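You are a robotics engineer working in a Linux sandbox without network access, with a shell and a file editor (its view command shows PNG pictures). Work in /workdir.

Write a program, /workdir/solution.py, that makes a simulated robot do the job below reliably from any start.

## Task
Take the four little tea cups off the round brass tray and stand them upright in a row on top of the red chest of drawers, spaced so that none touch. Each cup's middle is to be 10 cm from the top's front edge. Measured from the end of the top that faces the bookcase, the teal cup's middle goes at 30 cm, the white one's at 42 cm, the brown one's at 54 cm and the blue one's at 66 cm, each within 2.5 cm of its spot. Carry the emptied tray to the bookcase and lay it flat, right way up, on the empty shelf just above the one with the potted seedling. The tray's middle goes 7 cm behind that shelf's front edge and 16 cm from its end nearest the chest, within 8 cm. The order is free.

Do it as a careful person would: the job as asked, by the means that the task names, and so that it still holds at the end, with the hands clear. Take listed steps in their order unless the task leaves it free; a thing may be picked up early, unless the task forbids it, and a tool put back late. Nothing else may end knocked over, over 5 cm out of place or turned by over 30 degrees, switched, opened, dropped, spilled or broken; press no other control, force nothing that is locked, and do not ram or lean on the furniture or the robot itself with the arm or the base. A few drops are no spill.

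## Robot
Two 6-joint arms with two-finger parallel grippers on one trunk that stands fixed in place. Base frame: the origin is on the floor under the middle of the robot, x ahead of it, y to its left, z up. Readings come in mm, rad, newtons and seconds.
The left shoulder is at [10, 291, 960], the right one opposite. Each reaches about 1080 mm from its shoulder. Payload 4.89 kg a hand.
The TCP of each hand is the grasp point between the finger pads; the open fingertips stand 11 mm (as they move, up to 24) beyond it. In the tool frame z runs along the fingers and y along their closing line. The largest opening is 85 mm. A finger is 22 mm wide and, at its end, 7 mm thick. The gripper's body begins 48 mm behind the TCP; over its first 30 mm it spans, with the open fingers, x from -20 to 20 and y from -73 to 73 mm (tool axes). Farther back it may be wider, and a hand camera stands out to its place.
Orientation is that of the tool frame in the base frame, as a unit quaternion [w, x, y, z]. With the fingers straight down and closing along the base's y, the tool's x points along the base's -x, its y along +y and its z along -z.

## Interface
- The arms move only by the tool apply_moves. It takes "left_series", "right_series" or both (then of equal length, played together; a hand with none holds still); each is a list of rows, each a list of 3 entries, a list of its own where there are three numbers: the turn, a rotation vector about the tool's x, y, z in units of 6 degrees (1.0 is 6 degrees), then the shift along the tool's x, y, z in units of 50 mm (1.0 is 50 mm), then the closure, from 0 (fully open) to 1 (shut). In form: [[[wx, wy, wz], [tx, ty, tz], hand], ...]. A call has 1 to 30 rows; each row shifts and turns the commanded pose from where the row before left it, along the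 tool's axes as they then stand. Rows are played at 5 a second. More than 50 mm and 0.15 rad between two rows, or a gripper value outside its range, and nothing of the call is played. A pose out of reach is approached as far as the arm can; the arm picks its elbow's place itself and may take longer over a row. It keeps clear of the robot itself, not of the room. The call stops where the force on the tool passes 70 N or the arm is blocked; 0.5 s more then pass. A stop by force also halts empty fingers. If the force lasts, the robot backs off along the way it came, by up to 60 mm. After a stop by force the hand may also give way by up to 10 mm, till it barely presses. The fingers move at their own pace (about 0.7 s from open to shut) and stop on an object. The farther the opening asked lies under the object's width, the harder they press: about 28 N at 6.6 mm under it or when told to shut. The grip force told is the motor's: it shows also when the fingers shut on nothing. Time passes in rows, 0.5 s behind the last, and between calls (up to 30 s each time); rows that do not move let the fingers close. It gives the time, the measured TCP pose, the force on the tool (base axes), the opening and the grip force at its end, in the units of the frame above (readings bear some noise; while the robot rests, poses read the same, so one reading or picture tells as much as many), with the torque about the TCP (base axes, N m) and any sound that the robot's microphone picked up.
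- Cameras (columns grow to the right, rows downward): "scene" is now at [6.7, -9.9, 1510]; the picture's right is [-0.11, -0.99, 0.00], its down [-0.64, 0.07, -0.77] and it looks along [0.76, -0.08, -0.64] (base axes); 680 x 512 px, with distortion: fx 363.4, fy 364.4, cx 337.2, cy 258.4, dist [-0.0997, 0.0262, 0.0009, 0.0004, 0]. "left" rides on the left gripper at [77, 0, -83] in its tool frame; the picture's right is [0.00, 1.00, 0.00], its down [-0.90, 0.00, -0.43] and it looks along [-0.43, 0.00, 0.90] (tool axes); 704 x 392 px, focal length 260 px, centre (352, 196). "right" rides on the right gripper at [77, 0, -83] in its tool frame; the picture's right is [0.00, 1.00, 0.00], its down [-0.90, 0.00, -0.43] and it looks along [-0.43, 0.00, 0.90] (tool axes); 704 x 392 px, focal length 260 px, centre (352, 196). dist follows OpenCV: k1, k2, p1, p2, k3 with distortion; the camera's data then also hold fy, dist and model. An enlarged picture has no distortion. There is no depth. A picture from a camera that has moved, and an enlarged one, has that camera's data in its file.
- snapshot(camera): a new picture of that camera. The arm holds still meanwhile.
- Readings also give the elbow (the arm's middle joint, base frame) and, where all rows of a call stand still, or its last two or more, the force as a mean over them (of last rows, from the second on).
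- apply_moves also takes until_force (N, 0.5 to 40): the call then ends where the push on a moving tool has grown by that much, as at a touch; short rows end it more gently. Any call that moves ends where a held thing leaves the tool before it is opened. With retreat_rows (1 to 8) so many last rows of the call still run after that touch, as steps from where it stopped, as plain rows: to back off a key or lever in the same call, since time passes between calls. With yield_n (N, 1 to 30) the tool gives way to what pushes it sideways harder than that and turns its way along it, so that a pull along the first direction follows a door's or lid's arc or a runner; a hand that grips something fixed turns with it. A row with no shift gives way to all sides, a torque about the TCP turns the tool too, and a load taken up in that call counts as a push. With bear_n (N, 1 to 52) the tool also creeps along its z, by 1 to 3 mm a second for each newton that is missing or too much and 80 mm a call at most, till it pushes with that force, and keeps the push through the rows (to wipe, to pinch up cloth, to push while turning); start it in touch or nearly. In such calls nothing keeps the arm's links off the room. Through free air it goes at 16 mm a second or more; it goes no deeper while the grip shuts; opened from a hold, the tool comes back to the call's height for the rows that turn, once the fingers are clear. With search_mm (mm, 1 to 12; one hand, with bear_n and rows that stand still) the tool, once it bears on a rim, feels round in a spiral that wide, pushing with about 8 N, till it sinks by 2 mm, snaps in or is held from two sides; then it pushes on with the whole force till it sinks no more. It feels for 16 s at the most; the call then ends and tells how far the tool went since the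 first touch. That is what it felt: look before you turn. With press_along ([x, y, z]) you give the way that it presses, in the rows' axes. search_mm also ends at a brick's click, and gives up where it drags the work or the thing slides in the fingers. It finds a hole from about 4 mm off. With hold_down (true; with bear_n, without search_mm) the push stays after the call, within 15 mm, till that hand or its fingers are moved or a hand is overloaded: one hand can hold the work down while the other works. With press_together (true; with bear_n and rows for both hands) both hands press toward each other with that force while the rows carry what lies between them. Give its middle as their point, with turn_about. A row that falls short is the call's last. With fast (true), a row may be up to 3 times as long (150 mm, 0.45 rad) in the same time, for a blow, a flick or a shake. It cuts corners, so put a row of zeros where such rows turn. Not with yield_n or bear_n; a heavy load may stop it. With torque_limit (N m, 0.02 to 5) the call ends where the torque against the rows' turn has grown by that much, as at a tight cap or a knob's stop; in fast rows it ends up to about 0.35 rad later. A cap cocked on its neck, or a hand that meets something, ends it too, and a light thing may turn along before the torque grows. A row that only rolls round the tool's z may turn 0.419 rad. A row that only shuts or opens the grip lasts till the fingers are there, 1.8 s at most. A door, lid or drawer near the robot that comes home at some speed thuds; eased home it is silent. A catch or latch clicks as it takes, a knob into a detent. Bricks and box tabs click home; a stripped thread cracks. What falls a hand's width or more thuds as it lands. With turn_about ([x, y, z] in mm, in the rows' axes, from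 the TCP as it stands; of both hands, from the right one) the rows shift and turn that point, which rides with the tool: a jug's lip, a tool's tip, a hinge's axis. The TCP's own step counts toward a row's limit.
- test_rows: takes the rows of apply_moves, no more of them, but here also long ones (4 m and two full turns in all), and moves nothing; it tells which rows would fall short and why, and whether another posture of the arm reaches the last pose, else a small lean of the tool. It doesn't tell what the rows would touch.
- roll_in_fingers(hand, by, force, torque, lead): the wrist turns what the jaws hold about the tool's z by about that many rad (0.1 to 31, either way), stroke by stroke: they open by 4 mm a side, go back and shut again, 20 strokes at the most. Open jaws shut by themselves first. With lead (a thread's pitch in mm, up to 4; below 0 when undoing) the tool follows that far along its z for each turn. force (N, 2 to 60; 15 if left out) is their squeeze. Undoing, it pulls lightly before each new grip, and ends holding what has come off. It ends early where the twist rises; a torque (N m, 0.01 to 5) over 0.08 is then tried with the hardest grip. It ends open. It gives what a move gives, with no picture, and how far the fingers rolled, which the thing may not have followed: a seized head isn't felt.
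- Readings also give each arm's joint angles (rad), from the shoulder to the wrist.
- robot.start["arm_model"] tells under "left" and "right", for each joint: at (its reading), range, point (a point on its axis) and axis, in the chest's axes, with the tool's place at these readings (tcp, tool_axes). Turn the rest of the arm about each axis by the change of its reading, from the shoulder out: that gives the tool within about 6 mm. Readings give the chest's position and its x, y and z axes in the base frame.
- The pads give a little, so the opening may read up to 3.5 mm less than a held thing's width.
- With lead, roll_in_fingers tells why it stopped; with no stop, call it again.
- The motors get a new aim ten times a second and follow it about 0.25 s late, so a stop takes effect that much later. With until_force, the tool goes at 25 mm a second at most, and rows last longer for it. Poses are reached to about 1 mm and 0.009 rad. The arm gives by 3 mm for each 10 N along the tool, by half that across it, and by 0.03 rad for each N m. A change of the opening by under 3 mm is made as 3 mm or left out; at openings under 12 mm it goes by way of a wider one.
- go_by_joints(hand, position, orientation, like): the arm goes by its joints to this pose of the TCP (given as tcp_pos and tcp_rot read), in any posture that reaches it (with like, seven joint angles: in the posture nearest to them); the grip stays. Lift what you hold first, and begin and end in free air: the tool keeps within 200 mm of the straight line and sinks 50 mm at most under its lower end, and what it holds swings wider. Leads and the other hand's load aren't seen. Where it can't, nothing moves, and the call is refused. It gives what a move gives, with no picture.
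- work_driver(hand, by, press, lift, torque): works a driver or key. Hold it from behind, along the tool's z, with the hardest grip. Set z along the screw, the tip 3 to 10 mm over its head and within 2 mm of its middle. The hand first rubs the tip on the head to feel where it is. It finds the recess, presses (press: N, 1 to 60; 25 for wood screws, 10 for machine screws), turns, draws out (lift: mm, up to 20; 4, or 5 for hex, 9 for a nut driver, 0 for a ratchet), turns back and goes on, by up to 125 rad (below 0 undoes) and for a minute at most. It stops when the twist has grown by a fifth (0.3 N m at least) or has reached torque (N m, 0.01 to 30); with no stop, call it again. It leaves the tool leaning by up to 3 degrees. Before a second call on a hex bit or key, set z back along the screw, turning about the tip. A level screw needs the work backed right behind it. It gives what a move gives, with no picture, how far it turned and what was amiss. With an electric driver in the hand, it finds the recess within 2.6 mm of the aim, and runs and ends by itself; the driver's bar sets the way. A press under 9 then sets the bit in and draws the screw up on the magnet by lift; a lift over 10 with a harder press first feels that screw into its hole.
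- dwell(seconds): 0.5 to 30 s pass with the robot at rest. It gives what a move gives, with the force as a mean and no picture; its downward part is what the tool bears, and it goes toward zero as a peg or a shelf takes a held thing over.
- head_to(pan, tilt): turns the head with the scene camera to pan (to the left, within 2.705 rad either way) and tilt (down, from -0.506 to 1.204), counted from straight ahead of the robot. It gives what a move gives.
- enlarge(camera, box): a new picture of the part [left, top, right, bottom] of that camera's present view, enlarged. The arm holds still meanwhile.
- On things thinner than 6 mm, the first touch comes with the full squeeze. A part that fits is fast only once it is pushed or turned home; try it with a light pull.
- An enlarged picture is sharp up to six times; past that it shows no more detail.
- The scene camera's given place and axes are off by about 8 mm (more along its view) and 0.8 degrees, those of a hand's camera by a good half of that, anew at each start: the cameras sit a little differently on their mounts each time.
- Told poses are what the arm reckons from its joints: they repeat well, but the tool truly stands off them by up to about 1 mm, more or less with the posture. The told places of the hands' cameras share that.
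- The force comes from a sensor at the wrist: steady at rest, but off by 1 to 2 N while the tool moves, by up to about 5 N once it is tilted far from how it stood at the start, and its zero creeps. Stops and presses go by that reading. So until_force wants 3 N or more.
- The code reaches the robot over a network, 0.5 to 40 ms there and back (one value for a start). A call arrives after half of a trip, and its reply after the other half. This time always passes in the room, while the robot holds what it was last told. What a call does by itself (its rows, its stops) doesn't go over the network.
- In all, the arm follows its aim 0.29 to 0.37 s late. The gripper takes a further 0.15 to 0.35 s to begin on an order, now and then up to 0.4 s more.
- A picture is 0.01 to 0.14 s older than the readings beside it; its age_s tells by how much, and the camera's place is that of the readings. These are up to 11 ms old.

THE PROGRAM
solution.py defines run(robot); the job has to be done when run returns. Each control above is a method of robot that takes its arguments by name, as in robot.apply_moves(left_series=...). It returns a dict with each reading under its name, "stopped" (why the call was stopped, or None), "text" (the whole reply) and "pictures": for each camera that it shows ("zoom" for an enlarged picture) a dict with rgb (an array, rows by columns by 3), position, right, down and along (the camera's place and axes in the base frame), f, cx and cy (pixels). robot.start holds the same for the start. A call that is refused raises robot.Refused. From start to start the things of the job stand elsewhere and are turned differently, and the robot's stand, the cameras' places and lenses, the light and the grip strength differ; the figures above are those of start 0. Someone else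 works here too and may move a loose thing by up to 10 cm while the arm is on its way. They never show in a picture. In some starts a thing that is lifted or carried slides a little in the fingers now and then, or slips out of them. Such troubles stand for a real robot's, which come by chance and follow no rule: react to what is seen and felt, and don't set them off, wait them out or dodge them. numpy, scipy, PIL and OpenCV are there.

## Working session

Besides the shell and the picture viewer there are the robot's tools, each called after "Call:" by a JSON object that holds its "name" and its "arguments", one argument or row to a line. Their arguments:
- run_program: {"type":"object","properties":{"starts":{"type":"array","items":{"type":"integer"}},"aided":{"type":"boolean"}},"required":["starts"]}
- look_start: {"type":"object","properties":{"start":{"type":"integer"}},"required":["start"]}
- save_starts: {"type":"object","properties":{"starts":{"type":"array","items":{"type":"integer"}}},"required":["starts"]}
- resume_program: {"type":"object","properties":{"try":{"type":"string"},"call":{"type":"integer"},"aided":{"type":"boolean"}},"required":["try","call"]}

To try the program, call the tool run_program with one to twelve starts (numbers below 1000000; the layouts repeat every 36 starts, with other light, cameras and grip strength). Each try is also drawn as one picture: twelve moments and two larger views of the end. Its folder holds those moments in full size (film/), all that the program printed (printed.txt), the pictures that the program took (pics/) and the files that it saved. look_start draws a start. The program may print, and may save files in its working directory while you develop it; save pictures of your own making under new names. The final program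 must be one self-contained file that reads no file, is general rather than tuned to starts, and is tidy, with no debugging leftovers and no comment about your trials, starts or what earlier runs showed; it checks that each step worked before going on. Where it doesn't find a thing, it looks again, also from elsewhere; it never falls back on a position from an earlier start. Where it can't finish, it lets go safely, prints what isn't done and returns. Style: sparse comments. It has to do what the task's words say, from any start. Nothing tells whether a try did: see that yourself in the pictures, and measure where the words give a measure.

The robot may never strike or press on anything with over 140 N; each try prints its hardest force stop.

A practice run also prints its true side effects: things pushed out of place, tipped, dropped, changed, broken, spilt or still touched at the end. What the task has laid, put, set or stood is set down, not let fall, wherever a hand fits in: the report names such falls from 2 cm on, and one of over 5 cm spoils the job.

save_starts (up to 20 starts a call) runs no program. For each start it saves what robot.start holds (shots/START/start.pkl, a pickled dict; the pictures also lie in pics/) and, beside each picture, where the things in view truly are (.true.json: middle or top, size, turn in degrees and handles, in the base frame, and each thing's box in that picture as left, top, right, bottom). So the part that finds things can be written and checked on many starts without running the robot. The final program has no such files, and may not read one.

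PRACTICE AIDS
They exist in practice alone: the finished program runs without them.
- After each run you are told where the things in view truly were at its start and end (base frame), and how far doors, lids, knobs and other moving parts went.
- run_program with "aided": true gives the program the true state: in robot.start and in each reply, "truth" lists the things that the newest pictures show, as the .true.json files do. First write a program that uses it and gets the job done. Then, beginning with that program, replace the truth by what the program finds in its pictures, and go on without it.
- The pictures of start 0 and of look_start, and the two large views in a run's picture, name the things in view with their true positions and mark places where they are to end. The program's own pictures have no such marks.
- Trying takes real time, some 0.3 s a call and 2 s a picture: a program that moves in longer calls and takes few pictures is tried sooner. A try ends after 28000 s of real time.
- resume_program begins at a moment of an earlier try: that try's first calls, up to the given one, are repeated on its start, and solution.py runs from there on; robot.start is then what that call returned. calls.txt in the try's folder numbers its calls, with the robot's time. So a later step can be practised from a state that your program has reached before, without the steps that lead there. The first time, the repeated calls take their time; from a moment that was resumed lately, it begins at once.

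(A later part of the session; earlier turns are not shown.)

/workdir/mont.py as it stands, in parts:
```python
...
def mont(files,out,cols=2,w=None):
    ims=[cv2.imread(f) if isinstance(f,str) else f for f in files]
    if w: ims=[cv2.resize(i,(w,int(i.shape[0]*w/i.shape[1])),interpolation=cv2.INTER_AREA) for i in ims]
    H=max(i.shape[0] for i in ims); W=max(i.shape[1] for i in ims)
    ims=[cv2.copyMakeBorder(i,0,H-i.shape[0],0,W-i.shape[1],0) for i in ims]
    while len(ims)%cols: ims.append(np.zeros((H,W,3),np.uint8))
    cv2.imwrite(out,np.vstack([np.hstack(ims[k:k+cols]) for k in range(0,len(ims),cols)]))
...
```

Call:
{"name": "run_program", "arguments": {
  "starts": [108,109,110,111,112,113,114,115,116,117,118,119]
}}

```text
start 108: the program ran to its end; ended at 428 s after 255 calls; force stops 0; side effects: none; picture: runs/023_start108/film.png
truly, at the start (base frame, mm): tea cup middle [646.0, -76.0, 976.0], turned 90.0 degrees; apothecary chest top top [817.0, 250.0, 950.0], turned -90.0 degrees; tea cup middle [655.0, -150.0, 976.0], turned 90.0 degrees; tea cup middle [730.0, -55.0, 976.0], turned 90.0 degrees; tea cup middle [740.0, -140.0, 976.0], turned 90.0 degrees; offering tray middle [707.0, -120.0, 959.0], turned 90.0 degrees; bookcase fourth shelf top [842.0, -690.0, 1140.0], turned -90.0 degrees
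truly, at the end (base frame, mm): tea cup middle [736.0, 420.0, 971.0], turned 74.0 degrees; apothecary chest top top [817.0, 250.0, 950.0], turned -90.0 degrees; tea cup middle [736.0, 296.0, 971.0], turned 89.0 degrees; tea cup middle [738.0, 179.0, 971.0], turned 62.0 degrees; tea cup middle [738.0, 55.0, 971.0], turned 84.0 degrees; offering tray middle [773.0, -479.0, 1149.0], turned 69.0 degrees; bookcase fourth shelf top [842.0, -690.0, 1140.0], turned -90.0 degrees; apothecary chest polish drawer middle [767.0, 368.0, 847.0], slid to 0.0 (shut 0.0, open 230.0)
truly, parts that move: apothecary chest polish drawer slides from 0 (shut) to 230 (open) mm: 0 at the start, 0 to 0 on the way, 0 at the end; apothecary chest odds drawer slides from 0 (shut) to 230 (open) mm: 0 at the start, 0 to 0 on the way, 0 at the end; apothecary chest gifts drawer slides from 0 (shut) to 230 (open) mm: 0 at the start, 0 to 0 on the way, 0 at the end; apothecary chest keys drawer slides from 0 (shut) to 230 (open) mm: 0 at the start, 0 to 0 on the way, 0 at the end; apothecary chest tickets drawer slides from 0 (shut) to 230 (open) mm: 0 at the start, 0 to 0 on the way, 0 at the end; apothecary chest letters drawer slides from 0 (shut) to 230 (open) mm: 0 at the start, 0 to 0 on the way, 0 at the end; apothecary chest resins drawer slides from 0 (shut) to 230 (open) mm: 0 at the start, 0 to 0 on the way, 0 at the end; apothecary chest incense drawer slides from 0 (shut) to 230 (open) mm: 0 at the start, 0 to 0 on the way, 0 at the end
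Trying again, as the load slid out of the fingers.
Trying again, as the load slid out of the fingers.
Trying again, as the brown cup or its neighbour is not where it was.
Done.

start 109: the program ran to its end; ended at 339 s after 210 calls; force stops 0; side effects: none; picture: runs/023_start109/film.png
truly, at the start (base frame, mm): tea cup middle [612.0, -159.0, 976.0], turned 106.0 degrees; apothecary chest top top [767.0, 200.0, 950.0], turned -90.0 degrees; tea cup middle [641.0, -228.0, 976.0], turned 106.0 degrees; tea cup middle [687.0, -116.0, 976.0], turned 106.0 degrees; tea cup middle [720.0, -195.0, 976.0], turned 106.0 degrees; offering tray middle [683.0, -185.0, 959.0], turned 106.0 degrees; bookcase fourth shelf top [792.0, -740.0, 1140.0], turned -90.0 degrees
truly, at the end (base frame, mm): tea cup middle [682.0, 368.0, 971.0], turned 106.0 degrees; apothecary chest top top [767.0, 200.0, 950.0], turned -90.0 degrees; tea cup middle [682.0, 248.0, 971.0], turned 137.0 degrees; tea cup middle [685.0, 129.0, 971.0], turned 105.0 degrees; tea cup middle [686.0, 7.0, 971.0], turned 106.0 degrees; offering tray middle [721.0, -523.0, 1149.0], turned 95.0 degrees; bookcase fourth shelf top [792.0, -740.0, 1140.0], turned -90.0 degrees; apothecary chest letters drawer middle [717.0, 554.0, 847.0], slid to 0.0 (shut 0.0, open 230.0); apothecary chest polish drawer middle [717.0, 318.0, 847.0], slid to 0.0 (shut 0.0, open 230.0); book middle [765.0, -464.0, 910.0], turned 0.0 degrees; book middle [769.0, -422.0, 920.0], turned 0.0 degrees; apothecary chest cones drawer middle [717.0, 554.0, 708.0], slid to 0.0 (shut 0.0, open 230.0); book middle [766.0, -545.0, 904.0], turned 0.0 degrees; apothecary chest holders drawer middle [717.0,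 318.0, 708.0], slid to 0.0 (shut 0.0, open 230.0); book middle [776.0, -383.0, 901.0], turned 0.0 degrees
truly, parts that move: apothecary chest letters drawer slides from 0 (shut) to 230 (open) mm: 0 at the start, 0 to 0 on the way, 0 at the end; apothecary chest polish drawer slides from 0 (shut) to 230 (open) mm: 0 at the start, 0 to 0 on the way, 0 at the end; apothecary chest cones drawer slides from 0 (shut) to 230 (open) mm: 0 at the start, 0 to 0 on the way, 0 at the end; apothecary chest holders drawer slides from 0 (shut) to 230 (open) mm: 0 at the start, 0 to 0 on the way, 0 at the end; apothecary chest odds drawer slides from 0 (shut) to 230 (open) mm: 0 at the start, 0 to 0 on the way, 0 at the end; apothecary chest gifts drawer slides from 0 (shut) to 230 (open) mm: 0 at the start, 0 to 0 on the way, 0 at the end; apothecary chest keys drawer slides from 0 (shut) to 230 (open) mm: 0 at the start, 0 to 0 on the way, 0 at the end; apothecary chest tickets drawer slides from 0 (shut) to 230 (open) mm: 0 at the start, 0 to 0 on the way, 0 at the end
Trying again, as the blue cup or its neighbour is not where it was.
Done.

start 110: the program ran to its end; ended at 346 s after 223 calls; force stops 0; side effects: none; picture: runs/023_start110/film.png
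truly, at the start (base frame, mm): tea cup middle [660.0, -218.0, 976.0], turned 168.0 degrees; apothecary chest top top [817.0, 200.0, 950.0], turned -90.0 degrees; tea cup middle [734.0, -225.0, 976.0], turned 168.0 degrees; tea cup middle [657.0, -132.0, 976.0], turned 168.0 degrees; tea cup middle [742.0, -140.0, 976.0], turned 168.0 degrees; offering tray middle [716.0, -168.0, 959.0], turned 168.0 degrees; bookcase fourth shelf top [842.0, -740.0, 1140.0], turned -90.0 degrees
truly, at the end (base frame, mm): tea cup middle [737.0, 368.0, 971.0], turned 164.0 degrees; apothecary chest top top [817.0, 200.0, 950.0], turned -90.0 degrees; tea cup middle [738.0, 247.0, 971.0], turned 171.0 degrees; tea cup middle [737.0, 129.0, 971.0], turned 172.0 degrees; tea cup middle [737.0, 8.0, 971.0], turned 161.0 degrees; offering tray middle [775.0, -522.0, 1149.0], turned 155.0 degrees; bookcase fourth shelf top [842.0, -740.0, 1140.0], turned -90.0 degrees
truly, parts that move: apothecary chest odds drawer slides from 0 (shut) to 230 (open) mm: 0 at the start, 0 to 0 on the way, 0 at the end; apothecary chest gifts drawer slides from 0 (shut) to 230 (open) mm: 0 at the start, 0 to 0 on the way, 0 at the end; apothecary chest keys drawer slides from 0 (shut) to 230 (open) mm: 0 at the start, 0 to 0 on the way, 0 at the end; apothecary chest tickets drawer slides from 0 (shut) to 230 (open) mm: 0 at the start, 0 to 0 on the way, 0 at the end; apothecary chest polish drawer slides from 0 (shut) to 230 (open) mm: 0 at the start, 0 to 0 on the way, 0 at the end; apothecary chest letters drawer slides from 0 (shut) to 230 (open) mm: 0 at the start, 0 to 0 on the way, 0 at the end; apothecary chest resins drawer slides from 0 (shut) to 230 (open) mm: 0 at the start, 0 to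 0 on the way, 0 at the end; apothecary chest incense drawer slides from 0 (shut) to 230 (open) mm: 0 at the start, 0 to 0 on the way, 0 at the end
Trying again, as the white cup slid down in the fingers.
Done.

start 111: the program ran to its end; ended at 345 s after 218 calls; force stops 0; side effects: none; picture: runs/023_start111/film.png
truly, at the start (base frame, mm): tea cup middle [628.0, -95.0, 976.0], turned 71.0 degrees; apothecary chest top top [767.0, 250.0, 950.0], turned -90.0 degrees; tea cup middle [612.0, -168.0, 976.0], turned 71.0 degrees; tea cup middle [714.0, -103.0, 976.0], turned 71.0 degrees; tea cup middle [696.0, -186.0, 976.0], turned 71.0 degrees; offering tray middle [671.0, -157.0, 959.0], turned 71.0 degrees; bookcase fourth shelf top [792.0, -690.0, 1140.0], turned -90.0 degrees
truly, at the end (base frame, mm): tea cup middle [690.0, 419.0, 971.0], turned 71.0 degrees; apothecary chest top top [767.0, 250.0, 950.0], turned -90.0 degrees; tea cup middle [689.0, 300.0, 971.0], turned 57.0 degrees; tea cup middle [687.0, 181.0, 971.0], turned 69.0 degrees; tea cup middle [688.0, 60.0, 971.0], turned 65.0 degrees; offering tray middle [721.0, -469.0, 1149.0], turned 55.0 degrees; bookcase fourth shelf top [792.0, -690.0, 1140.0], turned -90.0 degrees; apothecary chest polish drawer middle [717.0, 368.0, 847.0], slid to 0.0 (shut 0.0, open 230.0); brass water pot middle [668.0, 660.0, 1011.0], turned 90.0 degrees; apothecary chest letters drawer middle [716.0, 604.0, 847.0], slid to 0.0 (shut 0.0, open 230.0); book middle [765.0, -414.0, 910.0], turned 0.0 degrees; book middle [766.0, -495.0, 904.0], turned 0.0 degrees; apothecary chest holders drawer middle [717.0, 368.0, 708.0], slid to 0.0 (shut 0.0, open 230.0); book middle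 [769.0, -372.0, 920.0], turned 0.0 degrees
truly, parts that move: apothecary chest polish drawer slides from 0 (shut) to 230 (open) mm: 0 at the start, 0 to 0 on the way, 0 at the end; apothecary chest letters drawer slides from 0 (shut) to 230 (open) mm: 0 at the start, 0 to 0 on the way, 0 at the end; apothecary chest holders drawer slides from 0 (shut) to 230 (open) mm: 0 at the start, 0 to 0 on the way, 0 at the end; apothecary chest odds drawer slides from 0 (shut) to 230 (open) mm: 0 at the start, 0 to 0 on the way, 0 at the end; apothecary chest gifts drawer slides from 0 (shut) to 230 (open) mm: 0 at the start, 0 to 0 on the way, 0 at the end; apothecary chest keys drawer slides from 0 (shut) to 230 (open) mm: 0 at the start, 0 to 0 on the way, 0 at the end; apothecary chest tickets drawer slides from 0 (shut) to 230 (open) mm: 0 at the start, 0 to 0 on the way, 0 at the end; apothecary chest cones drawer slides from 0 (shut) to 230 (open) mm: 0 at the start, 0 to 0 on the way, 0 at the end
Trying again, as the load slid out of the fingers.
Done.

start 112: the program ran to its end; ended at 327 s after 199 calls; force stops 0; side effects: none; picture: runs/023_start112/film.png
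truly, at the start (base frame, mm): tea cup middle [596.0, -126.0, 976.0], turned 90.0 degrees; apothecary chest top top [767.0, 200.0, 950.0], turned -90.0 degrees; tea cup middle [605.0, -200.0, 976.0], turned 90.0 degrees; tea cup middle [680.0, -105.0, 976.0], turned 90.0 degrees; tea cup middle [690.0, -190.0, 976.0], turned 90.0 degrees; offering tray middle [657.0, -170.0, 959.0], turned 90.0 degrees; bookcase fourth shelf top [792.0, -740.0, 1140.0], turned -90.0 degrees
truly, at the end (base frame, mm): tea cup middle [684.0, 369.0, 971.0], turned 65.0 degrees; apothecary chest top top [767.0, 200.0, 950.0], turned -90.0 degrees; tea cup middle [681.0, 248.0, 971.0], turned 93.0 degrees; tea cup middle [685.0, 129.0, 971.0], turned 90.0 degrees; tea cup middle [686.0, 8.0, 971.0], turned 90.0 degrees; offering tray middle [724.0, -518.0, 1149.0], turned 78.0 degrees; bookcase fourth shelf top [792.0, -740.0, 1140.0], turned -90.0 degrees; apothecary chest letters drawer middle [717.0, 554.0, 847.0], slid to 0.0 (shut 0.0, open 230.0); apothecary chest polish drawer middle [717.0, 318.0, 847.0], slid to 0.0 (shut 0.0, open 230.0); book middle [764.0, -465.0, 910.0], turned 0.0 degrees; book middle [768.0, -423.0, 920.0], turned 0.0 degrees; apothecary chest cones drawer middle [717.0, 554.0, 708.0], slid to 0.0 (shut 0.0, open 230.0); book middle [766.0, -545.0, 904.0], turned 0.0 degrees; book middle [775.0, -384.0, 901.0], turned 0.0 degrees; apothecary chest holders drawer middle [717.0, 318.0, 708.0], slid to 0.0 (shut 0.0, open 230.0)
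truly, parts that move: apothecary chest letters drawer slides from 0 (shut) to 230 (open) mm: 0 at the start, 0 to 0 on the way, 0 at the end; apothecary chest polish drawer slides from 0 (shut) to 230 (open) mm: 0 at the start, 0 to 0 on the way, 0 at the end; apothecary chest cones drawer slides from 0 (shut) to 230 (open) mm: 0 at the start, 0 to 0 on the way, 0 at the end; apothecary chest holders drawer slides from 0 (shut) to 230 (open) mm: 0 at the start, 0 to 0 on the way, 0 at the end; apothecary chest odds drawer slides from 0 (shut) to 230 (open) mm: 0 at the start, 0 to 0 on the way, 0 at the end; apothecary chest gifts drawer slides from 0 (shut) to 230 (open) mm: 0 at the start, 0 to 0 on the way, 0 at the end; apothecary chest keys drawer slides from 0 (shut) to 230 (open) mm: 0 at the start, 0 to 0 on the way, 0 at the end; apothecary chest tickets drawer slides from 0 (shut) to 230 (open) mm: 0 at the start, 0 to 0 on the way, 0 at the end
Done.

start 113: the program ran to its end; ended at 345 s after 224 calls; force stops 0; side effects: none; picture: runs/023_start113/film.png
truly, at the start (base frame, mm): tea cup middle [739.0, -63.0, 976.0], turned -75.0 degrees; apothecary chest top top [767.0, 350.0, 950.0], turned -90.0 degrees; tea cup middle [712.0, 7.0, 976.0], turned -75.0 degrees; tea cup middle [664.0, -105.0, 976.0], turned -75.0 degrees; tea cup middle [633.0, -25.0, 976.0], turned -75.0 degrees; offering tray middle [669.0, -36.0, 959.0], turned -75.0 degrees; bookcase fourth shelf top [792.0, -590.0, 1140.0], turned -90.0 degrees
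truly, at the end (base frame, mm): tea cup middle [688.0, 518.0, 971.0], turned -75.0 degrees; apothecary chest top top [767.0, 350.0, 950.0], turned -90.0 degrees; tea cup middle [688.0, 397.0, 971.0], turned -75.0 degrees; tea cup middle [686.0, 277.0, 971.0], turned -42.0 degrees; tea cup middle [688.0, 157.0, 971.0], turned -74.0 degrees; offering tray middle [726.0, -376.0, 1149.0], turned -86.0 degrees; bookcase fourth shelf top [792.0, -590.0, 1140.0], turned -90.0 degrees; apothecary chest polish drawer middle [717.0, 468.0, 847.0], slid to 0.0 (shut 0.0, open 230.0); apothecary chest holders drawer middle [717.0, 468.0, 708.0], slid to 0.0 (shut 0.0, open 230.0); book middle [766.0, -395.0, 904.0], turned 0.0 degrees; book middle [768.0, -478.0, 896.0], turned 0.0 degrees; book middle [763.0, -517.0, 923.0], turned 0.0 degrees; apothecary chest gifts drawer middle [717.0, 232.0, 847.0], slid to 0.0 (shut 0.0, open 230.0); book middle [779.0, -434.0, 896.0], turned 0.0 degrees
truly, parts that move: apothecary chest polish drawer slides from 0 (shut) to 230 (open) mm: 0 at the start, 0 to 0 on the way, 0 at the end; apothecary chest holders drawer slides from 0 (shut) to 230 (open) mm: 0 at the start, 0 to 0 on the way, 0 at the end; apothecary chest gifts drawer slides from 0 (shut) to 230 (open) mm: 0 at the start, 0 to 0 on the way, 0 at the end; apothecary chest odds drawer slides from 0 (shut) to 230 (open) mm: 0 at the start, 0 to 0 on the way, 0 at the end; apothecary chest keys drawer slides from 0 (shut) to 230 (open) mm: 0 at the start, 0 to 0 on the way, 0 at the end; apothecary chest tickets drawer slides from 0 (shut) to 230 (open) mm: 0 at the start, 0 to 0 on the way, 0 at the end; apothecary chest letters drawer slides from 0 (shut) to 230 (open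) mm: 0 at the start, 0 to 0 on the way, 0 at the end; apothecary chest incense drawer slides from 0 (shut) to 230 (open) mm: 0 at the start, 0 to 0 on the way, 0 at the end
Trying again, as the load met something (stopped in row 5 (left hand): the force on the tool changed by as much as was asked; the commanded pose now lies on the row's line, as far along as the tool got).
Done.

start 114: the program ran to its end; ended at 330 s after 202 calls; force stops 0; side effects: none; picture: runs/023_start114/film.png
truly, at the start (base frame, mm): tea cup middle [755.0, -215.0, 976.0], turned -158.0 degrees; apothecary chest top top [867.0, 250.0, 950.0], turned -90.0 degrees; tea cup middle [820.0, -178.0, 976.0], turned -157.0 degrees; tea cup middle [703.0, -146.0, 976.0], turned -157.0 degrees; tea cup middle [778.0, -104.0, 976.0], turned -157.0 degrees; offering tray middle [772.0, -142.0, 959.0], turned -157.0 degrees; bookcase fourth shelf top [892.0, -690.0, 1140.0], turned -90.0 degrees
truly, at the end (base frame, mm): tea cup middle [785.0, 417.0, 971.0], turned -127.0 degrees; apothecary chest top top [867.0, 250.0, 950.0], turned -90.0 degrees; tea cup middle [785.0, 298.0, 971.0], turned -168.0 degrees; tea cup middle [784.0, 180.0, 971.0], turned -157.0 degrees; tea cup middle [784.0, 57.0, 971.0], turned -147.0 degrees; offering tray middle [825.0, -472.0, 1149.0], turned -169.0 degrees; bookcase fourth shelf top [892.0, -690.0, 1140.0], turned -90.0 degrees
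truly, parts that move: apothecary chest odds drawer slides from 0 (shut) to 230 (open) mm: 0 at the start, 0 to 0 on the way, 0 at the end; apothecary chest gifts drawer slides from 0 (shut) to 230 (open) mm: 0 at the start, 0 to 0 on the way, 0 at the end; apothecary chest keys drawer slides from 0 (shut) to 230 (open) mm: 0 at the start, 0 to 0 on the way, 0 at the end; apothecary chest tickets drawer slides from 0 (shut) to 230 (open) mm: 0 at the start, 0 to 0 on the way, 0 at the end; apothecary chest polish drawer slides from 0 (shut) to 230 (open) mm: 0 at the start, 0 to 0 on the way, 0 at the end; apothecary chest letters drawer slides from 0 (shut) to 230 (open) mm: 0 at the start, 0 to 0 on the way, 0 at the end; apothecary chest resins drawer slides from 0 (shut) to 230 (open) mm: 0 at the start, 0 to 0 on the way, 0 at the end; apothecary chest incense drawer slides from 0 (shut) to 230 (open) mm: 0 at the start, 0 to 0 on the way, 0 at the end
Done.

start 115: the program ran to its end; ended at 327 s after 203 calls; force stops 0; side effects: none; picture: runs/023_start115/film.png
truly, at the start (base frame, mm): tea cup middle [725.0, -146.0, 976.0], turned 169.0 degrees; apothecary chest top top [867.0, 300.0, 950.0], turned -90.0 degrees; tea cup middle [799.0, -151.0, 976.0], turned 170.0 degrees; tea cup middle [719.0, -60.0, 976.0], turned 170.0 degrees; tea cup middle [805.0, -65.0, 976.0], turned 170.0 degrees; offering tray middle [779.0, -94.0, 959.0], turned 170.0 degrees; bookcase fourth shelf top [892.0, -640.0, 1140.0], turned -90.0 degrees
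truly, at the end (base frame, mm): tea cup middle [783.0, 472.0, 971.0], turned 170.0 degrees; apothecary chest top top [867.0, 300.0, 950.0], turned -90.0 degrees; tea cup middle [785.0, 350.0, 971.0], turned 168.0 degrees; tea cup middle [784.0, 232.0, 971.0], turned 170.0 degrees; tea cup middle [784.0, 110.0, 971.0], turned 169.0 degrees; offering tray middle [822.0, -421.0, 1149.0], turned 158.0 degrees; bookcase fourth shelf top [892.0, -640.0, 1140.0], turned -90.0 degrees
truly, parts that move: apothecary chest odds drawer slides from 0 (shut) to 230 (open) mm: 0 at the start, 0 to 0 on the way, 0 at the end; apothecary chest gifts drawer slides from 0 (shut) to 230 (open) mm: 0 at the start, 0 to 0 on the way, 0 at the end; apothecary chest keys drawer slides from 0 (shut) to 230 (open) mm: 0 at the start, 0 to 0 on the way, 0 at the end; apothecary chest tickets drawer slides from 0 (shut) to 230 (open) mm: 0 at the start, 0 to 0 on the way, 0 at the end; apothecary chest polish drawer slides from 0 (shut) to 230 (open) mm: 0 at the start, 0 to 0 on the way, 0 at the end; apothecary chest letters drawer slides from 0 (shut) to 230 (open) mm: 0 at the start, 0 to 0 on the way, 0 at the end; apothecary chest resins drawer slides from 0 (shut) to 230 (open) mm: 0 at the start, 0 to 0 on the way, 0 at the end; apothecary chest incense drawer slides from 0 (shut) to 230 (open) mm: 0 at the start, 0 to 0 on the way, 0 at the end
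Done.

start 116: the program ran to its end; ended at 321 s after 197 calls; force stops 0; side effects: none; picture: runs/023_start116/film.png
truly, at the start (base frame, mm): tea cup middle [596.0, -26.0, 976.0], turned 90.0 degrees; apothecary chest top top [767.0, 300.0, 950.0], turned -90.0 degrees; tea cup middle [605.0, -100.0, 976.0], turned 90.0 degrees; tea cup middle [680.0, -5.0, 976.0], turned 90.0 degrees; tea cup middle [690.0, -90.0, 976.0], turned 90.0 degrees; offering tray middle [657.0, -70.0, 959.0], turned 90.0 degrees; bookcase fourth shelf top [792.0, -640.0, 1140.0], turned -90.0 degrees
truly, at the end (base frame, mm): tea cup middle [681.0, 468.0, 971.0], turned 80.0 degrees; apothecary chest top top [767.0, 300.0, 950.0], turned -90.0 degrees; tea cup middle [682.0, 348.0, 971.0], turned 92.0 degrees; tea cup middle [682.0, 228.0, 971.0], turned 90.0 degrees; tea cup middle [681.0, 109.0, 971.0], turned 90.0 degrees; offering tray middle [723.0, -422.0, 1149.0], turned 78.0 degrees; bookcase fourth shelf top [792.0, -640.0, 1140.0], turned -90.0 degrees; apothecary chest polish drawer middle [717.0, 418.0, 847.0], slid to 0.0 (shut 0.0, open 230.0); apothecary chest holders drawer middle [717.0, 418.0, 708.0], slid to 0.0 (shut 0.0, open 230.0); book middle [766.0, -445.0, 904.0], turned 0.0 degrees; book middle [764.0, -364.0, 910.0], turned 0.0 degrees; apothecary chest letters drawer middle [716.0, 654.0, 847.0], slid to 0.0 (shut 0.0, open 230.0); book middle [768.0, -528.0, 896.0], turned 0.0 degrees
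truly, parts that move: apothecary chest polish drawer slides from 0 (shut) to 230 (open) mm: 0 at the start, 0 to 0 on the way, 0 at the end; apothecary chest holders drawer slides from 0 (shut) to 230 (open) mm: 0 at the start, 0 to 0 on the way, 0 at the end; apothecary chest letters drawer slides from 0 (shut) to 230 (open) mm: 0 at the start, 0 to 0 on the way, 0 at the end; apothecary chest odds drawer slides from 0 (shut) to 230 (open) mm: 0 at the start, 0 to 0 on the way, 0 at the end; apothecary chest gifts drawer slides from 0 (shut) to 230 (open) mm: 0 at the start, 0 to 0 on the way, 0 at the end; apothecary chest keys drawer slides from 0 (shut) to 230 (open) mm: 0 at the start, 0 to 0 on the way, 0 at the end; apothecary chest tickets drawer slides from 0 (shut) to 230 (open) mm: 0 at the start, 0 to 0 on the way, 0 at the end; apothecary chest resins drawer slides from 0 (shut) to 230 (open) mm: 0 at the start, 0 to 0 on the way, 0 at the end
Done.

start 117: the program ran to its end; ended at 327 s after 199 calls; force stops 0; side effects: none; picture: runs/023_start117/film.png
truly, at the start (base frame, mm): tea cup middle [675.0, -50.0, 976.0], turned 81.0 degrees; apothecary chest top top [817.0, 300.0, 950.0], turned -90.0 degrees; tea cup middle [673.0, -125.0, 976.0], turned 82.0 degrees; tea cup middle [761.0, -42.0, 976.0], turned 82.0 degrees; tea cup middle [758.0, -127.0, 976.0], turned 82.0 degrees; offering tray middle [729.0, -103.0, 959.0], turned 82.0 degrees; bookcase fourth shelf top [842.0, -640.0, 1140.0], turned -90.0 degrees
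truly, at the end (base frame, mm): tea cup middle [735.0, 468.0, 971.0], turned 71.0 degrees; apothecary chest top top [817.0, 300.0, 950.0], turned -90.0 degrees; tea cup middle [735.0, 349.0, 971.0], turned 83.0 degrees; tea cup middle [734.0, 229.0, 971.0], turned 81.0 degrees; tea cup middle [734.0, 108.0, 971.0], turned 81.0 degrees; offering tray middle [775.0, -422.0, 1149.0], turned 69.0 degrees; bookcase fourth shelf top [842.0, -640.0, 1140.0], turned -90.0 degrees; apothecary chest polish drawer middle [767.0, 418.0, 847.0], slid to 0.0 (shut 0.0, open 230.0)
truly, parts that move: apothecary chest polish drawer slides from 0 (shut) to 230 (open) mm: 0 at the start, 0 to 0 on the way, 0 at the end; apothecary chest odds drawer slides from 0 (shut) to 230 (open) mm: 0 at the start, 0 to 0 on the way, 0 at the end; apothecary chest gifts drawer slides from 0 (shut) to 230 (open) mm: 0 at the start, 0 to 0 on the way, 0 at the end; apothecary chest keys drawer slides from 0 (shut) to 230 (open) mm: 0 at the start, 0 to 0 on the way, 0 at the end; apothecary chest tickets drawer slides from 0 (shut) to 230 (open) mm: 0 at the start, 0 to 0 on the way, 0 at the end; apothecary chest letters drawer slides from 0 (shut) to 230 (open) mm: 0 at the start, 0 to 0 on the way, 0 at the end; apothecary chest resins drawer slides from 0 (shut) to 230 (open) mm: 0 at the start, 0 to 0 on the way, 0 at the end; apothecary chest cones drawer slides from 0 (shut) to 230 (open) mm: 0 at the start, 0 to 0 on the way, 0 at the end
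Done.

start 118: the program ran to its end; ended at 311 s after 199 calls; force stops 0; side effects: none; picture: runs/023_start118/film.png
truly, at the start (base frame, mm): tea cup middle [646.0, -251.0, 976.0], turned -172.0 degrees; apothecary chest top top [767.0, 200.0, 950.0], turned -90.0 degrees; tea cup middle [718.0, -231.0, 976.0], turned -171.0 degrees; tea cup middle [612.0, -171.0, 976.0], turned -171.0 degrees; tea cup middle [695.0, -148.0, 976.0], turned -171.0 degrees; offering tray middle [680.0, -184.0, 959.0], turned -171.0 degrees; bookcase fourth shelf top [792.0, -740.0, 1140.0], turned -90.0 degrees
truly, at the end (base frame, mm): tea cup middle [685.0, 369.0, 971.0], turned -175.0 degrees; apothecary chest top top [767.0, 200.0, 950.0], turned -90.0 degrees; tea cup middle [687.0, 248.0, 971.0], turned -151.0 degrees; tea cup middle [684.0, 130.0, 971.0], turned -168.0 degrees; tea cup middle [686.0, 9.0, 971.0], turned -172.0 degrees; offering tray middle [720.0, -516.0, 1149.0], turned 176.0 degrees; bookcase fourth shelf top [792.0, -740.0, 1140.0], turned -90.0 degrees; apothecary chest letters drawer middle [717.0, 554.0, 847.0], slid to 0.0 (shut 0.0, open 230.0); apothecary chest polish drawer middle [717.0, 318.0, 847.0], slid to 0.0 (shut 0.0, open 230.0); book middle [765.0, -464.0, 910.0], turned 0.0 degrees; book middle [769.0, -422.0, 920.0], turned 0.0 degrees; apothecary chest cones drawer middle [717.0, 554.0, 708.0], slid to 0.0 (shut 0.0, open 230.0); apothecary chest holders drawer middle [717.0, 318.0, 708.0], slid to 0.0 (shut 0.0, open 230.0); book middle [766.0, -545.0, 904.0], turned 0.0 degrees; book middle [776.0, -383.0, 901.0], turned 0.0 degrees
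truly, parts that move: apothecary chest letters drawer slides from 0 (shut) to 230 (open) mm: 0 at the start, 0 to 0 on the way, 0 at the end; apothecary chest polish drawer slides from 0 (shut) to 230 (open) mm: 0 at the start, 0 to 0 on the way, 0 at the end; apothecary chest cones drawer slides from 0 (shut) to 230 (open) mm: 0 at the start, 0 to 0 on the way, 0 at the end; apothecary chest holders drawer slides from 0 (shut) to 230 (open) mm: 0 at the start, 0 to 0 on the way, 0 at the end; apothecary chest odds drawer slides from 0 (shut) to 230 (open) mm: 0 at the start, 0 to 0 on the way, 0 at the end; apothecary chest gifts drawer slides from 0 (shut) to 230 (open) mm: 0 at the start, 0 to 0 on the way, 0 at the end; apothecary chest keys drawer slides from 0 (shut) to 230 (open) mm: 0 at the start, 0 to 0 on the way, 0 at the end; apothecary chest tickets drawer slides from 0 (shut) to 230 (open) mm: 0 at the start, 0 to 0 on the way, 0 at the end
Done.

start 119: the program ran to its end; ended at 337 s after 213 calls; force stops 0; side effects: none; picture: runs/023_start119/film.png
truly, at the start (base frame, mm): tea cup middle [597.0, -176.0, 976.0], turned 90.0 degrees; apothecary chest top top [767.0, 150.0, 950.0], turned -90.0 degrees; tea cup middle [605.0, -250.0, 976.0], turned 90.0 degrees; tea cup middle [680.0, -155.0, 976.0], turned 90.0 degrees; tea cup middle [690.0, -240.0, 976.0], turned 90.0 degrees; offering tray middle [657.0, -220.0, 959.0], turned 90.0 degrees; bookcase fourth shelf top [792.0, -790.0, 1140.0], turned -90.0 degrees
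truly, at the end (base frame, mm): tea cup middle [688.0, 319.0, 971.0], turned 90.0 degrees; apothecary chest top top [767.0, 150.0, 950.0], turned -90.0 degrees; tea cup middle [685.0, 197.0, 971.0], turned 117.0 degrees; tea cup middle [688.0, 80.0, 971.0], turned 90.0 degrees; tea cup middle [688.0, -41.0, 971.0], turned 100.0 degrees; offering tray middle [729.0, -574.0, 1149.0], turned 75.0 degrees; bookcase fourth shelf top [792.0, -790.0, 1140.0], turned -90.0 degrees; brass water pot middle [675.0, 560.0, 1011.0], turned 90.0 degrees; apothecary chest letters drawer middle [717.0, 504.0, 847.0], slid to 0.0 (shut 0.0, open 230.0); apothecary chest polish drawer middle [717.0, 268.0, 847.0], slid to 0.0 (shut 0.0, open 230.0); apothecary chest cones drawer middle [717.0, 504.0, 708.0], slid to 0.0 (shut 0.0, open 230.0); book middle [769.0, -472.0, 920.0], turned 0.0 degrees; book middle [765.0, -514.0, 910.0], turned 0.0 degrees; book middle [776.0, -433.0, 901.0], turned 0.0 degrees
truly, parts that move: apothecary chest letters drawer slides from 0 (shut) to 230 (open) mm: 0 at the start, 0 to 0 on the way, 0 at the end; apothecary chest polish drawer slides from 0 (shut) to 230 (open) mm: 0 at the start, 0 to 0 on the way, 0 at the end; apothecary chest cones drawer slides from 0 (shut) to 230 (open) mm: 0 at the start, 0 to 0 on the way, 0 at the end; apothecary chest odds drawer slides from 0 (shut) to 230 (open) mm: 0 at the start, 0 to 0 on the way, 0 at the end; apothecary chest gifts drawer slides from 0 (shut) to 230 (open) mm: 0 at the start, 0 to 0 on the way, 0 at the end; apothecary chest keys drawer slides from 0 (shut) to 230 (open) mm: 0 at the start, 0 to 0 on the way, 0 at the end; apothecary chest tickets drawer slides from 0 (shut) to 230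 (open) mm: 0 at the start, 0 to 0 on the way, 0 at the end; apothecary chest resins drawer slides from 0 (shut) to 230 (open) mm: 0 at the start, 0 to 0 on the way, 0 at the end
Trying again, as the brown cup or its neighbour is not where it was.
Done.
```

View /workdir/runs/023_start108/film.png

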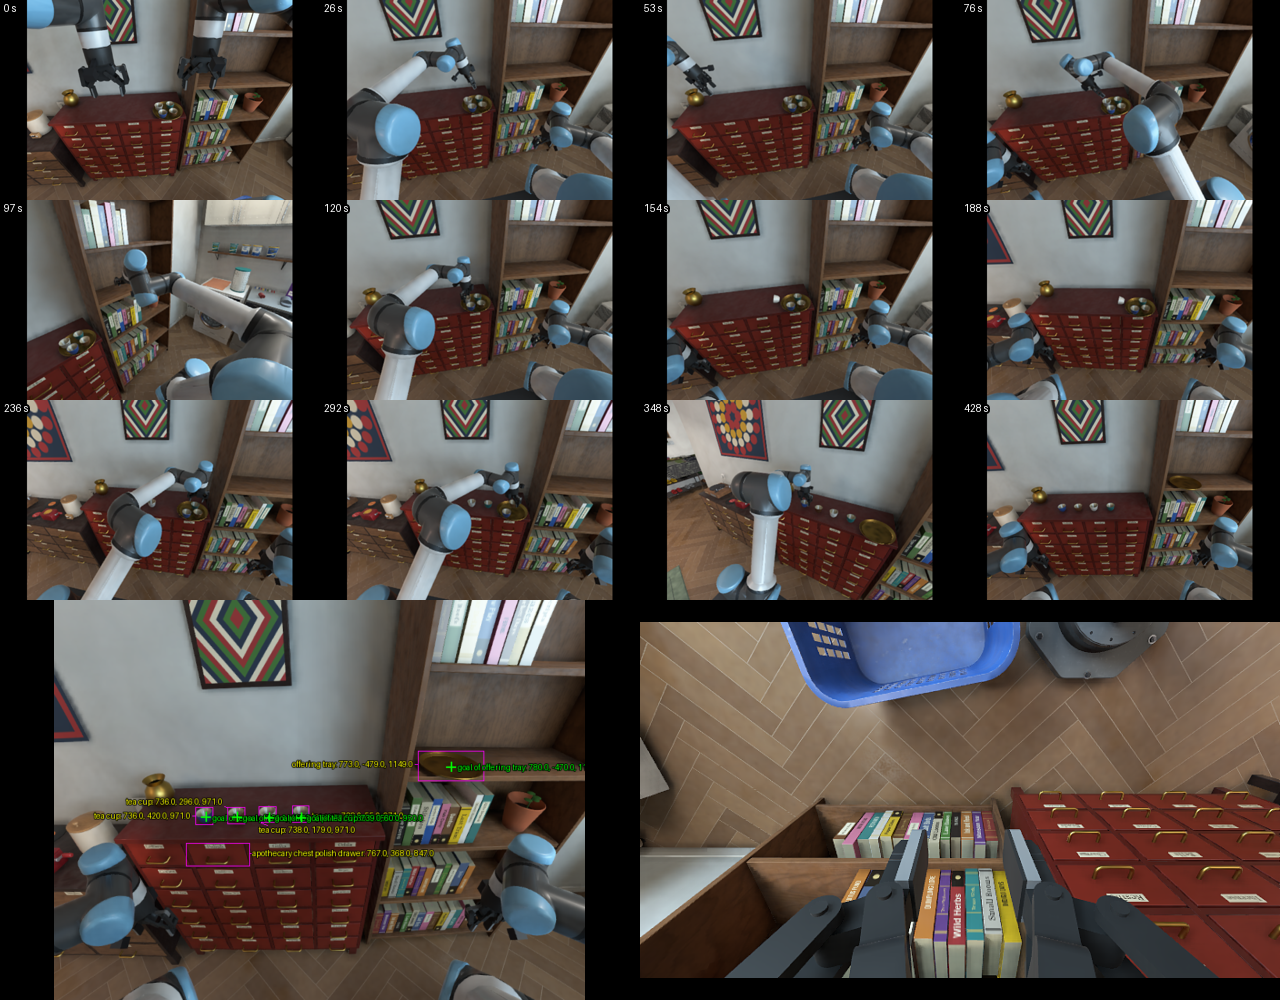

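```bash
cd /workdir && ls runs/023_start113/pics | grep -v json | tr '\n' ' '; echo; cat runs/023_start113/calls.txt | sed -n '60,130p' | tr '\n' ';'; cat mont.py
```

```text
000_left.png 000_right.png 000_scene.png 005_scene.png 007_zoom.png 009_zoom.png 013_left.png 014_zoom.png 017_left.png 018_zoom.png 020_left.png 021_zoom.png 024_left.png 025_zoom.png 027_left.png 028_zoom.png 031_left.png 034_left.png 038_scene.png 040_zoom.png 042_zoom.png 045_right.png 046_zoom.png 048_right.png 049_zoom.png 051_right.png 052_zoom.png 055_right.png 056_zoom.png 058_right.png 059_zoom.png 063_scene.png 065_right.png 068_right.png 071_right.png 075_zoom.png 079_left.png 081_left.png 088_left.png 098_zoom.png 100_zoom.png 103_zoom.png 106_left.png 108_left.png 115_left.png 125_zoom.png 127_zoom.png 129_zoom.png 133_left.png 135_left.png 141_left.png 145_zoom.png 146_left.png 154_zoom.png 156_zoom.png 158_zoom.png 161_left.png 164_left.png 170_left.png 174_zoom.png 175_left.png 184_zoom.png 186_zoom.png 188_zoom.png 192_left.png 194_left.png 200_left.png 204_zoom.png 205_left.png 212_zoom.png 214_zoom.png 217_zoom.png 219_right.png 229_zoom.png 231_zoom.png 233_zoom.png 235_right.png 242_zoom.png 252_zoom.png 254_zoom.png 256_zoom.png 
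60 103.0 s apply_moves;61 104.5 s head_to;62 104.5 s enlarge;63 109.9 s apply_moves;64 110.8 s apply_moves;65 110.8 s snapshot;66 111.9 s apply_moves;67 111.9 s snapshot;68 112.8 s apply_moves;69 114.6 s apply_moves;70 116.3 s apply_moves;71 117.9 s apply_moves;72 119.0 s apply_moves;73 119.0 s snapshot;74 123.7 s apply_moves;75 125.4 s apply_moves;76 127.4 s apply_moves;77 128.7 s apply_moves;78 130.3 s apply_moves;79 134.3 s apply_moves;80 135.3 s head_to;81 135.3 s enlarge;82 136.7 s head_to;83 136.7 s enlarge;84 138.0 s head_to;85 138.0 s enlarge;86 142.8 s apply_moves;87 143.7 s apply_moves;88 143.7 s snapshot;89 144.8 s apply_moves;90 144.8 s snapshot;91 145.7 s apply_moves;92 147.6 s apply_moves;93 149.6 s apply_moves;94 151.3 s apply_moves;95 152.3 s apply_moves;96 152.3 s snapshot;97 155.5 s apply_moves;98 157.1 s apply_moves;99 159.2 s apply_moves;100 160.4 s apply_moves;101 162.1 s apply_moves;102 165.3 s apply_moves;103 166.8 s head_to;104 166.8 s enlarge;105 168.1 s head_to;106 168.1 s enlarge;107 169.4 s head_to;108 169.4 s enlarge;109 174.5 s apply_moves;110 175.3 s apply_moves;111 175.4 s snapshot;112 176.5 s apply_moves;113 176.5 s snapshot;114 177.4 s apply_moves;115 179.3 s apply_moves;116 180.5 s apply_moves;117 182.2 s apply_moves;118 183.2 s apply_moves;119 183.2 s snapshot;120 189.9 s apply_moves;121 191.0 s head_to;122 191.0 s enlarge;123 191.0 s snapshot;124 192.7 s apply_moves;125 194.8 s apply_moves;126 196.3 s apply_moves;127 197.9 s apply_moves;128 202.2 s apply_moves;129 203.7 s head_to;130 203.7 s enlarge;import sys,cv2,numpy as np
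def mont(files,out,cols=2,w=None):
    ims=[cv2.imread(f) if isinstance(f,str) else f for f in files]
    if w: ims=[cv2.resize(i,(w,int(i.shape[0]*w/i.shape[1])),interpolation=cv2.INTER_AREA) for i in ims]
    H=max(i.shape[0] for i in ims); W=max(i.shape[1] for i in ims)
    ims=[cv2.copyMakeBorder(i,0,H-i.shape[0],0,W-i.shape[1],0) for i in ims]
    while len(ims)%cols: ims.append(np.zeros((H,W,3),np.uint8))
    cv2.imwrite(out,np.vstack([np.hstack(ims[k:k+cols]) for k in range(0,len(ims),cols)]))
if __name__=='__main__':
    mont(sys.argv[3:],sys.argv[1],int(sys.argv[2]))
```

```bash
cd /workdir && P=runs/023_start113/pics; python3 -c "
from mont import mont
P='$P/'
mont([P+f for f in ['135_left.png','141_left.png','146_left.png','145_zoom.png','154_zoom.png','156_zoom.png','170_left.png','175_left.png','174_zoom.png']],'pics/m.png',3,520)"; sed -n '120,165p' runs/023_start113/calls.txt | tr '\n' ';'
```

```text
120 189.9 s apply_moves;121 191.0 s head_to;122 191.0 s enlarge;123 191.0 s snapshot;124 192.7 s apply_moves;125 194.8 s apply_moves;126 196.3 s apply_moves;127 197.9 s apply_moves;128 202.2 s apply_moves;129 203.7 s head_to;130 203.7 s enlarge;131 205.1 s head_to;132 205.1 s enlarge;133 206.3 s head_to;134 206.4 s enlarge;135 211.1 s apply_moves;136 211.9 s apply_moves;137 211.9 s snapshot;138 213.0 s apply_moves;139 213.0 s snapshot;140 213.9 s apply_moves;141 215.8 s apply_moves;142 217.2 s apply_moves;143 218.9 s apply_moves;144 219.9 s apply_moves;145 219.9 s snapshot;146 225.2 s apply_moves;147 226.4 s head_to;148 226.4 s enlarge;149 226.4 s snapshot;150 228.1 s apply_moves;151 234.6 s apply_moves;152 235.9 s apply_moves;153 237.1 s apply_moves;154 238.6 s apply_moves;155 243.0 s apply_moves;156 244.3 s head_to;157 244.3 s enlarge;158 245.7 s head_to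;159 245.7 s enlarge;160 246.9 s head_to;161 246.9 s enlarge;162 251.4 s apply_moves;163 252.3 s apply_moves;164 252.3 s snapshot;165 253.4 s apply_moves;
```

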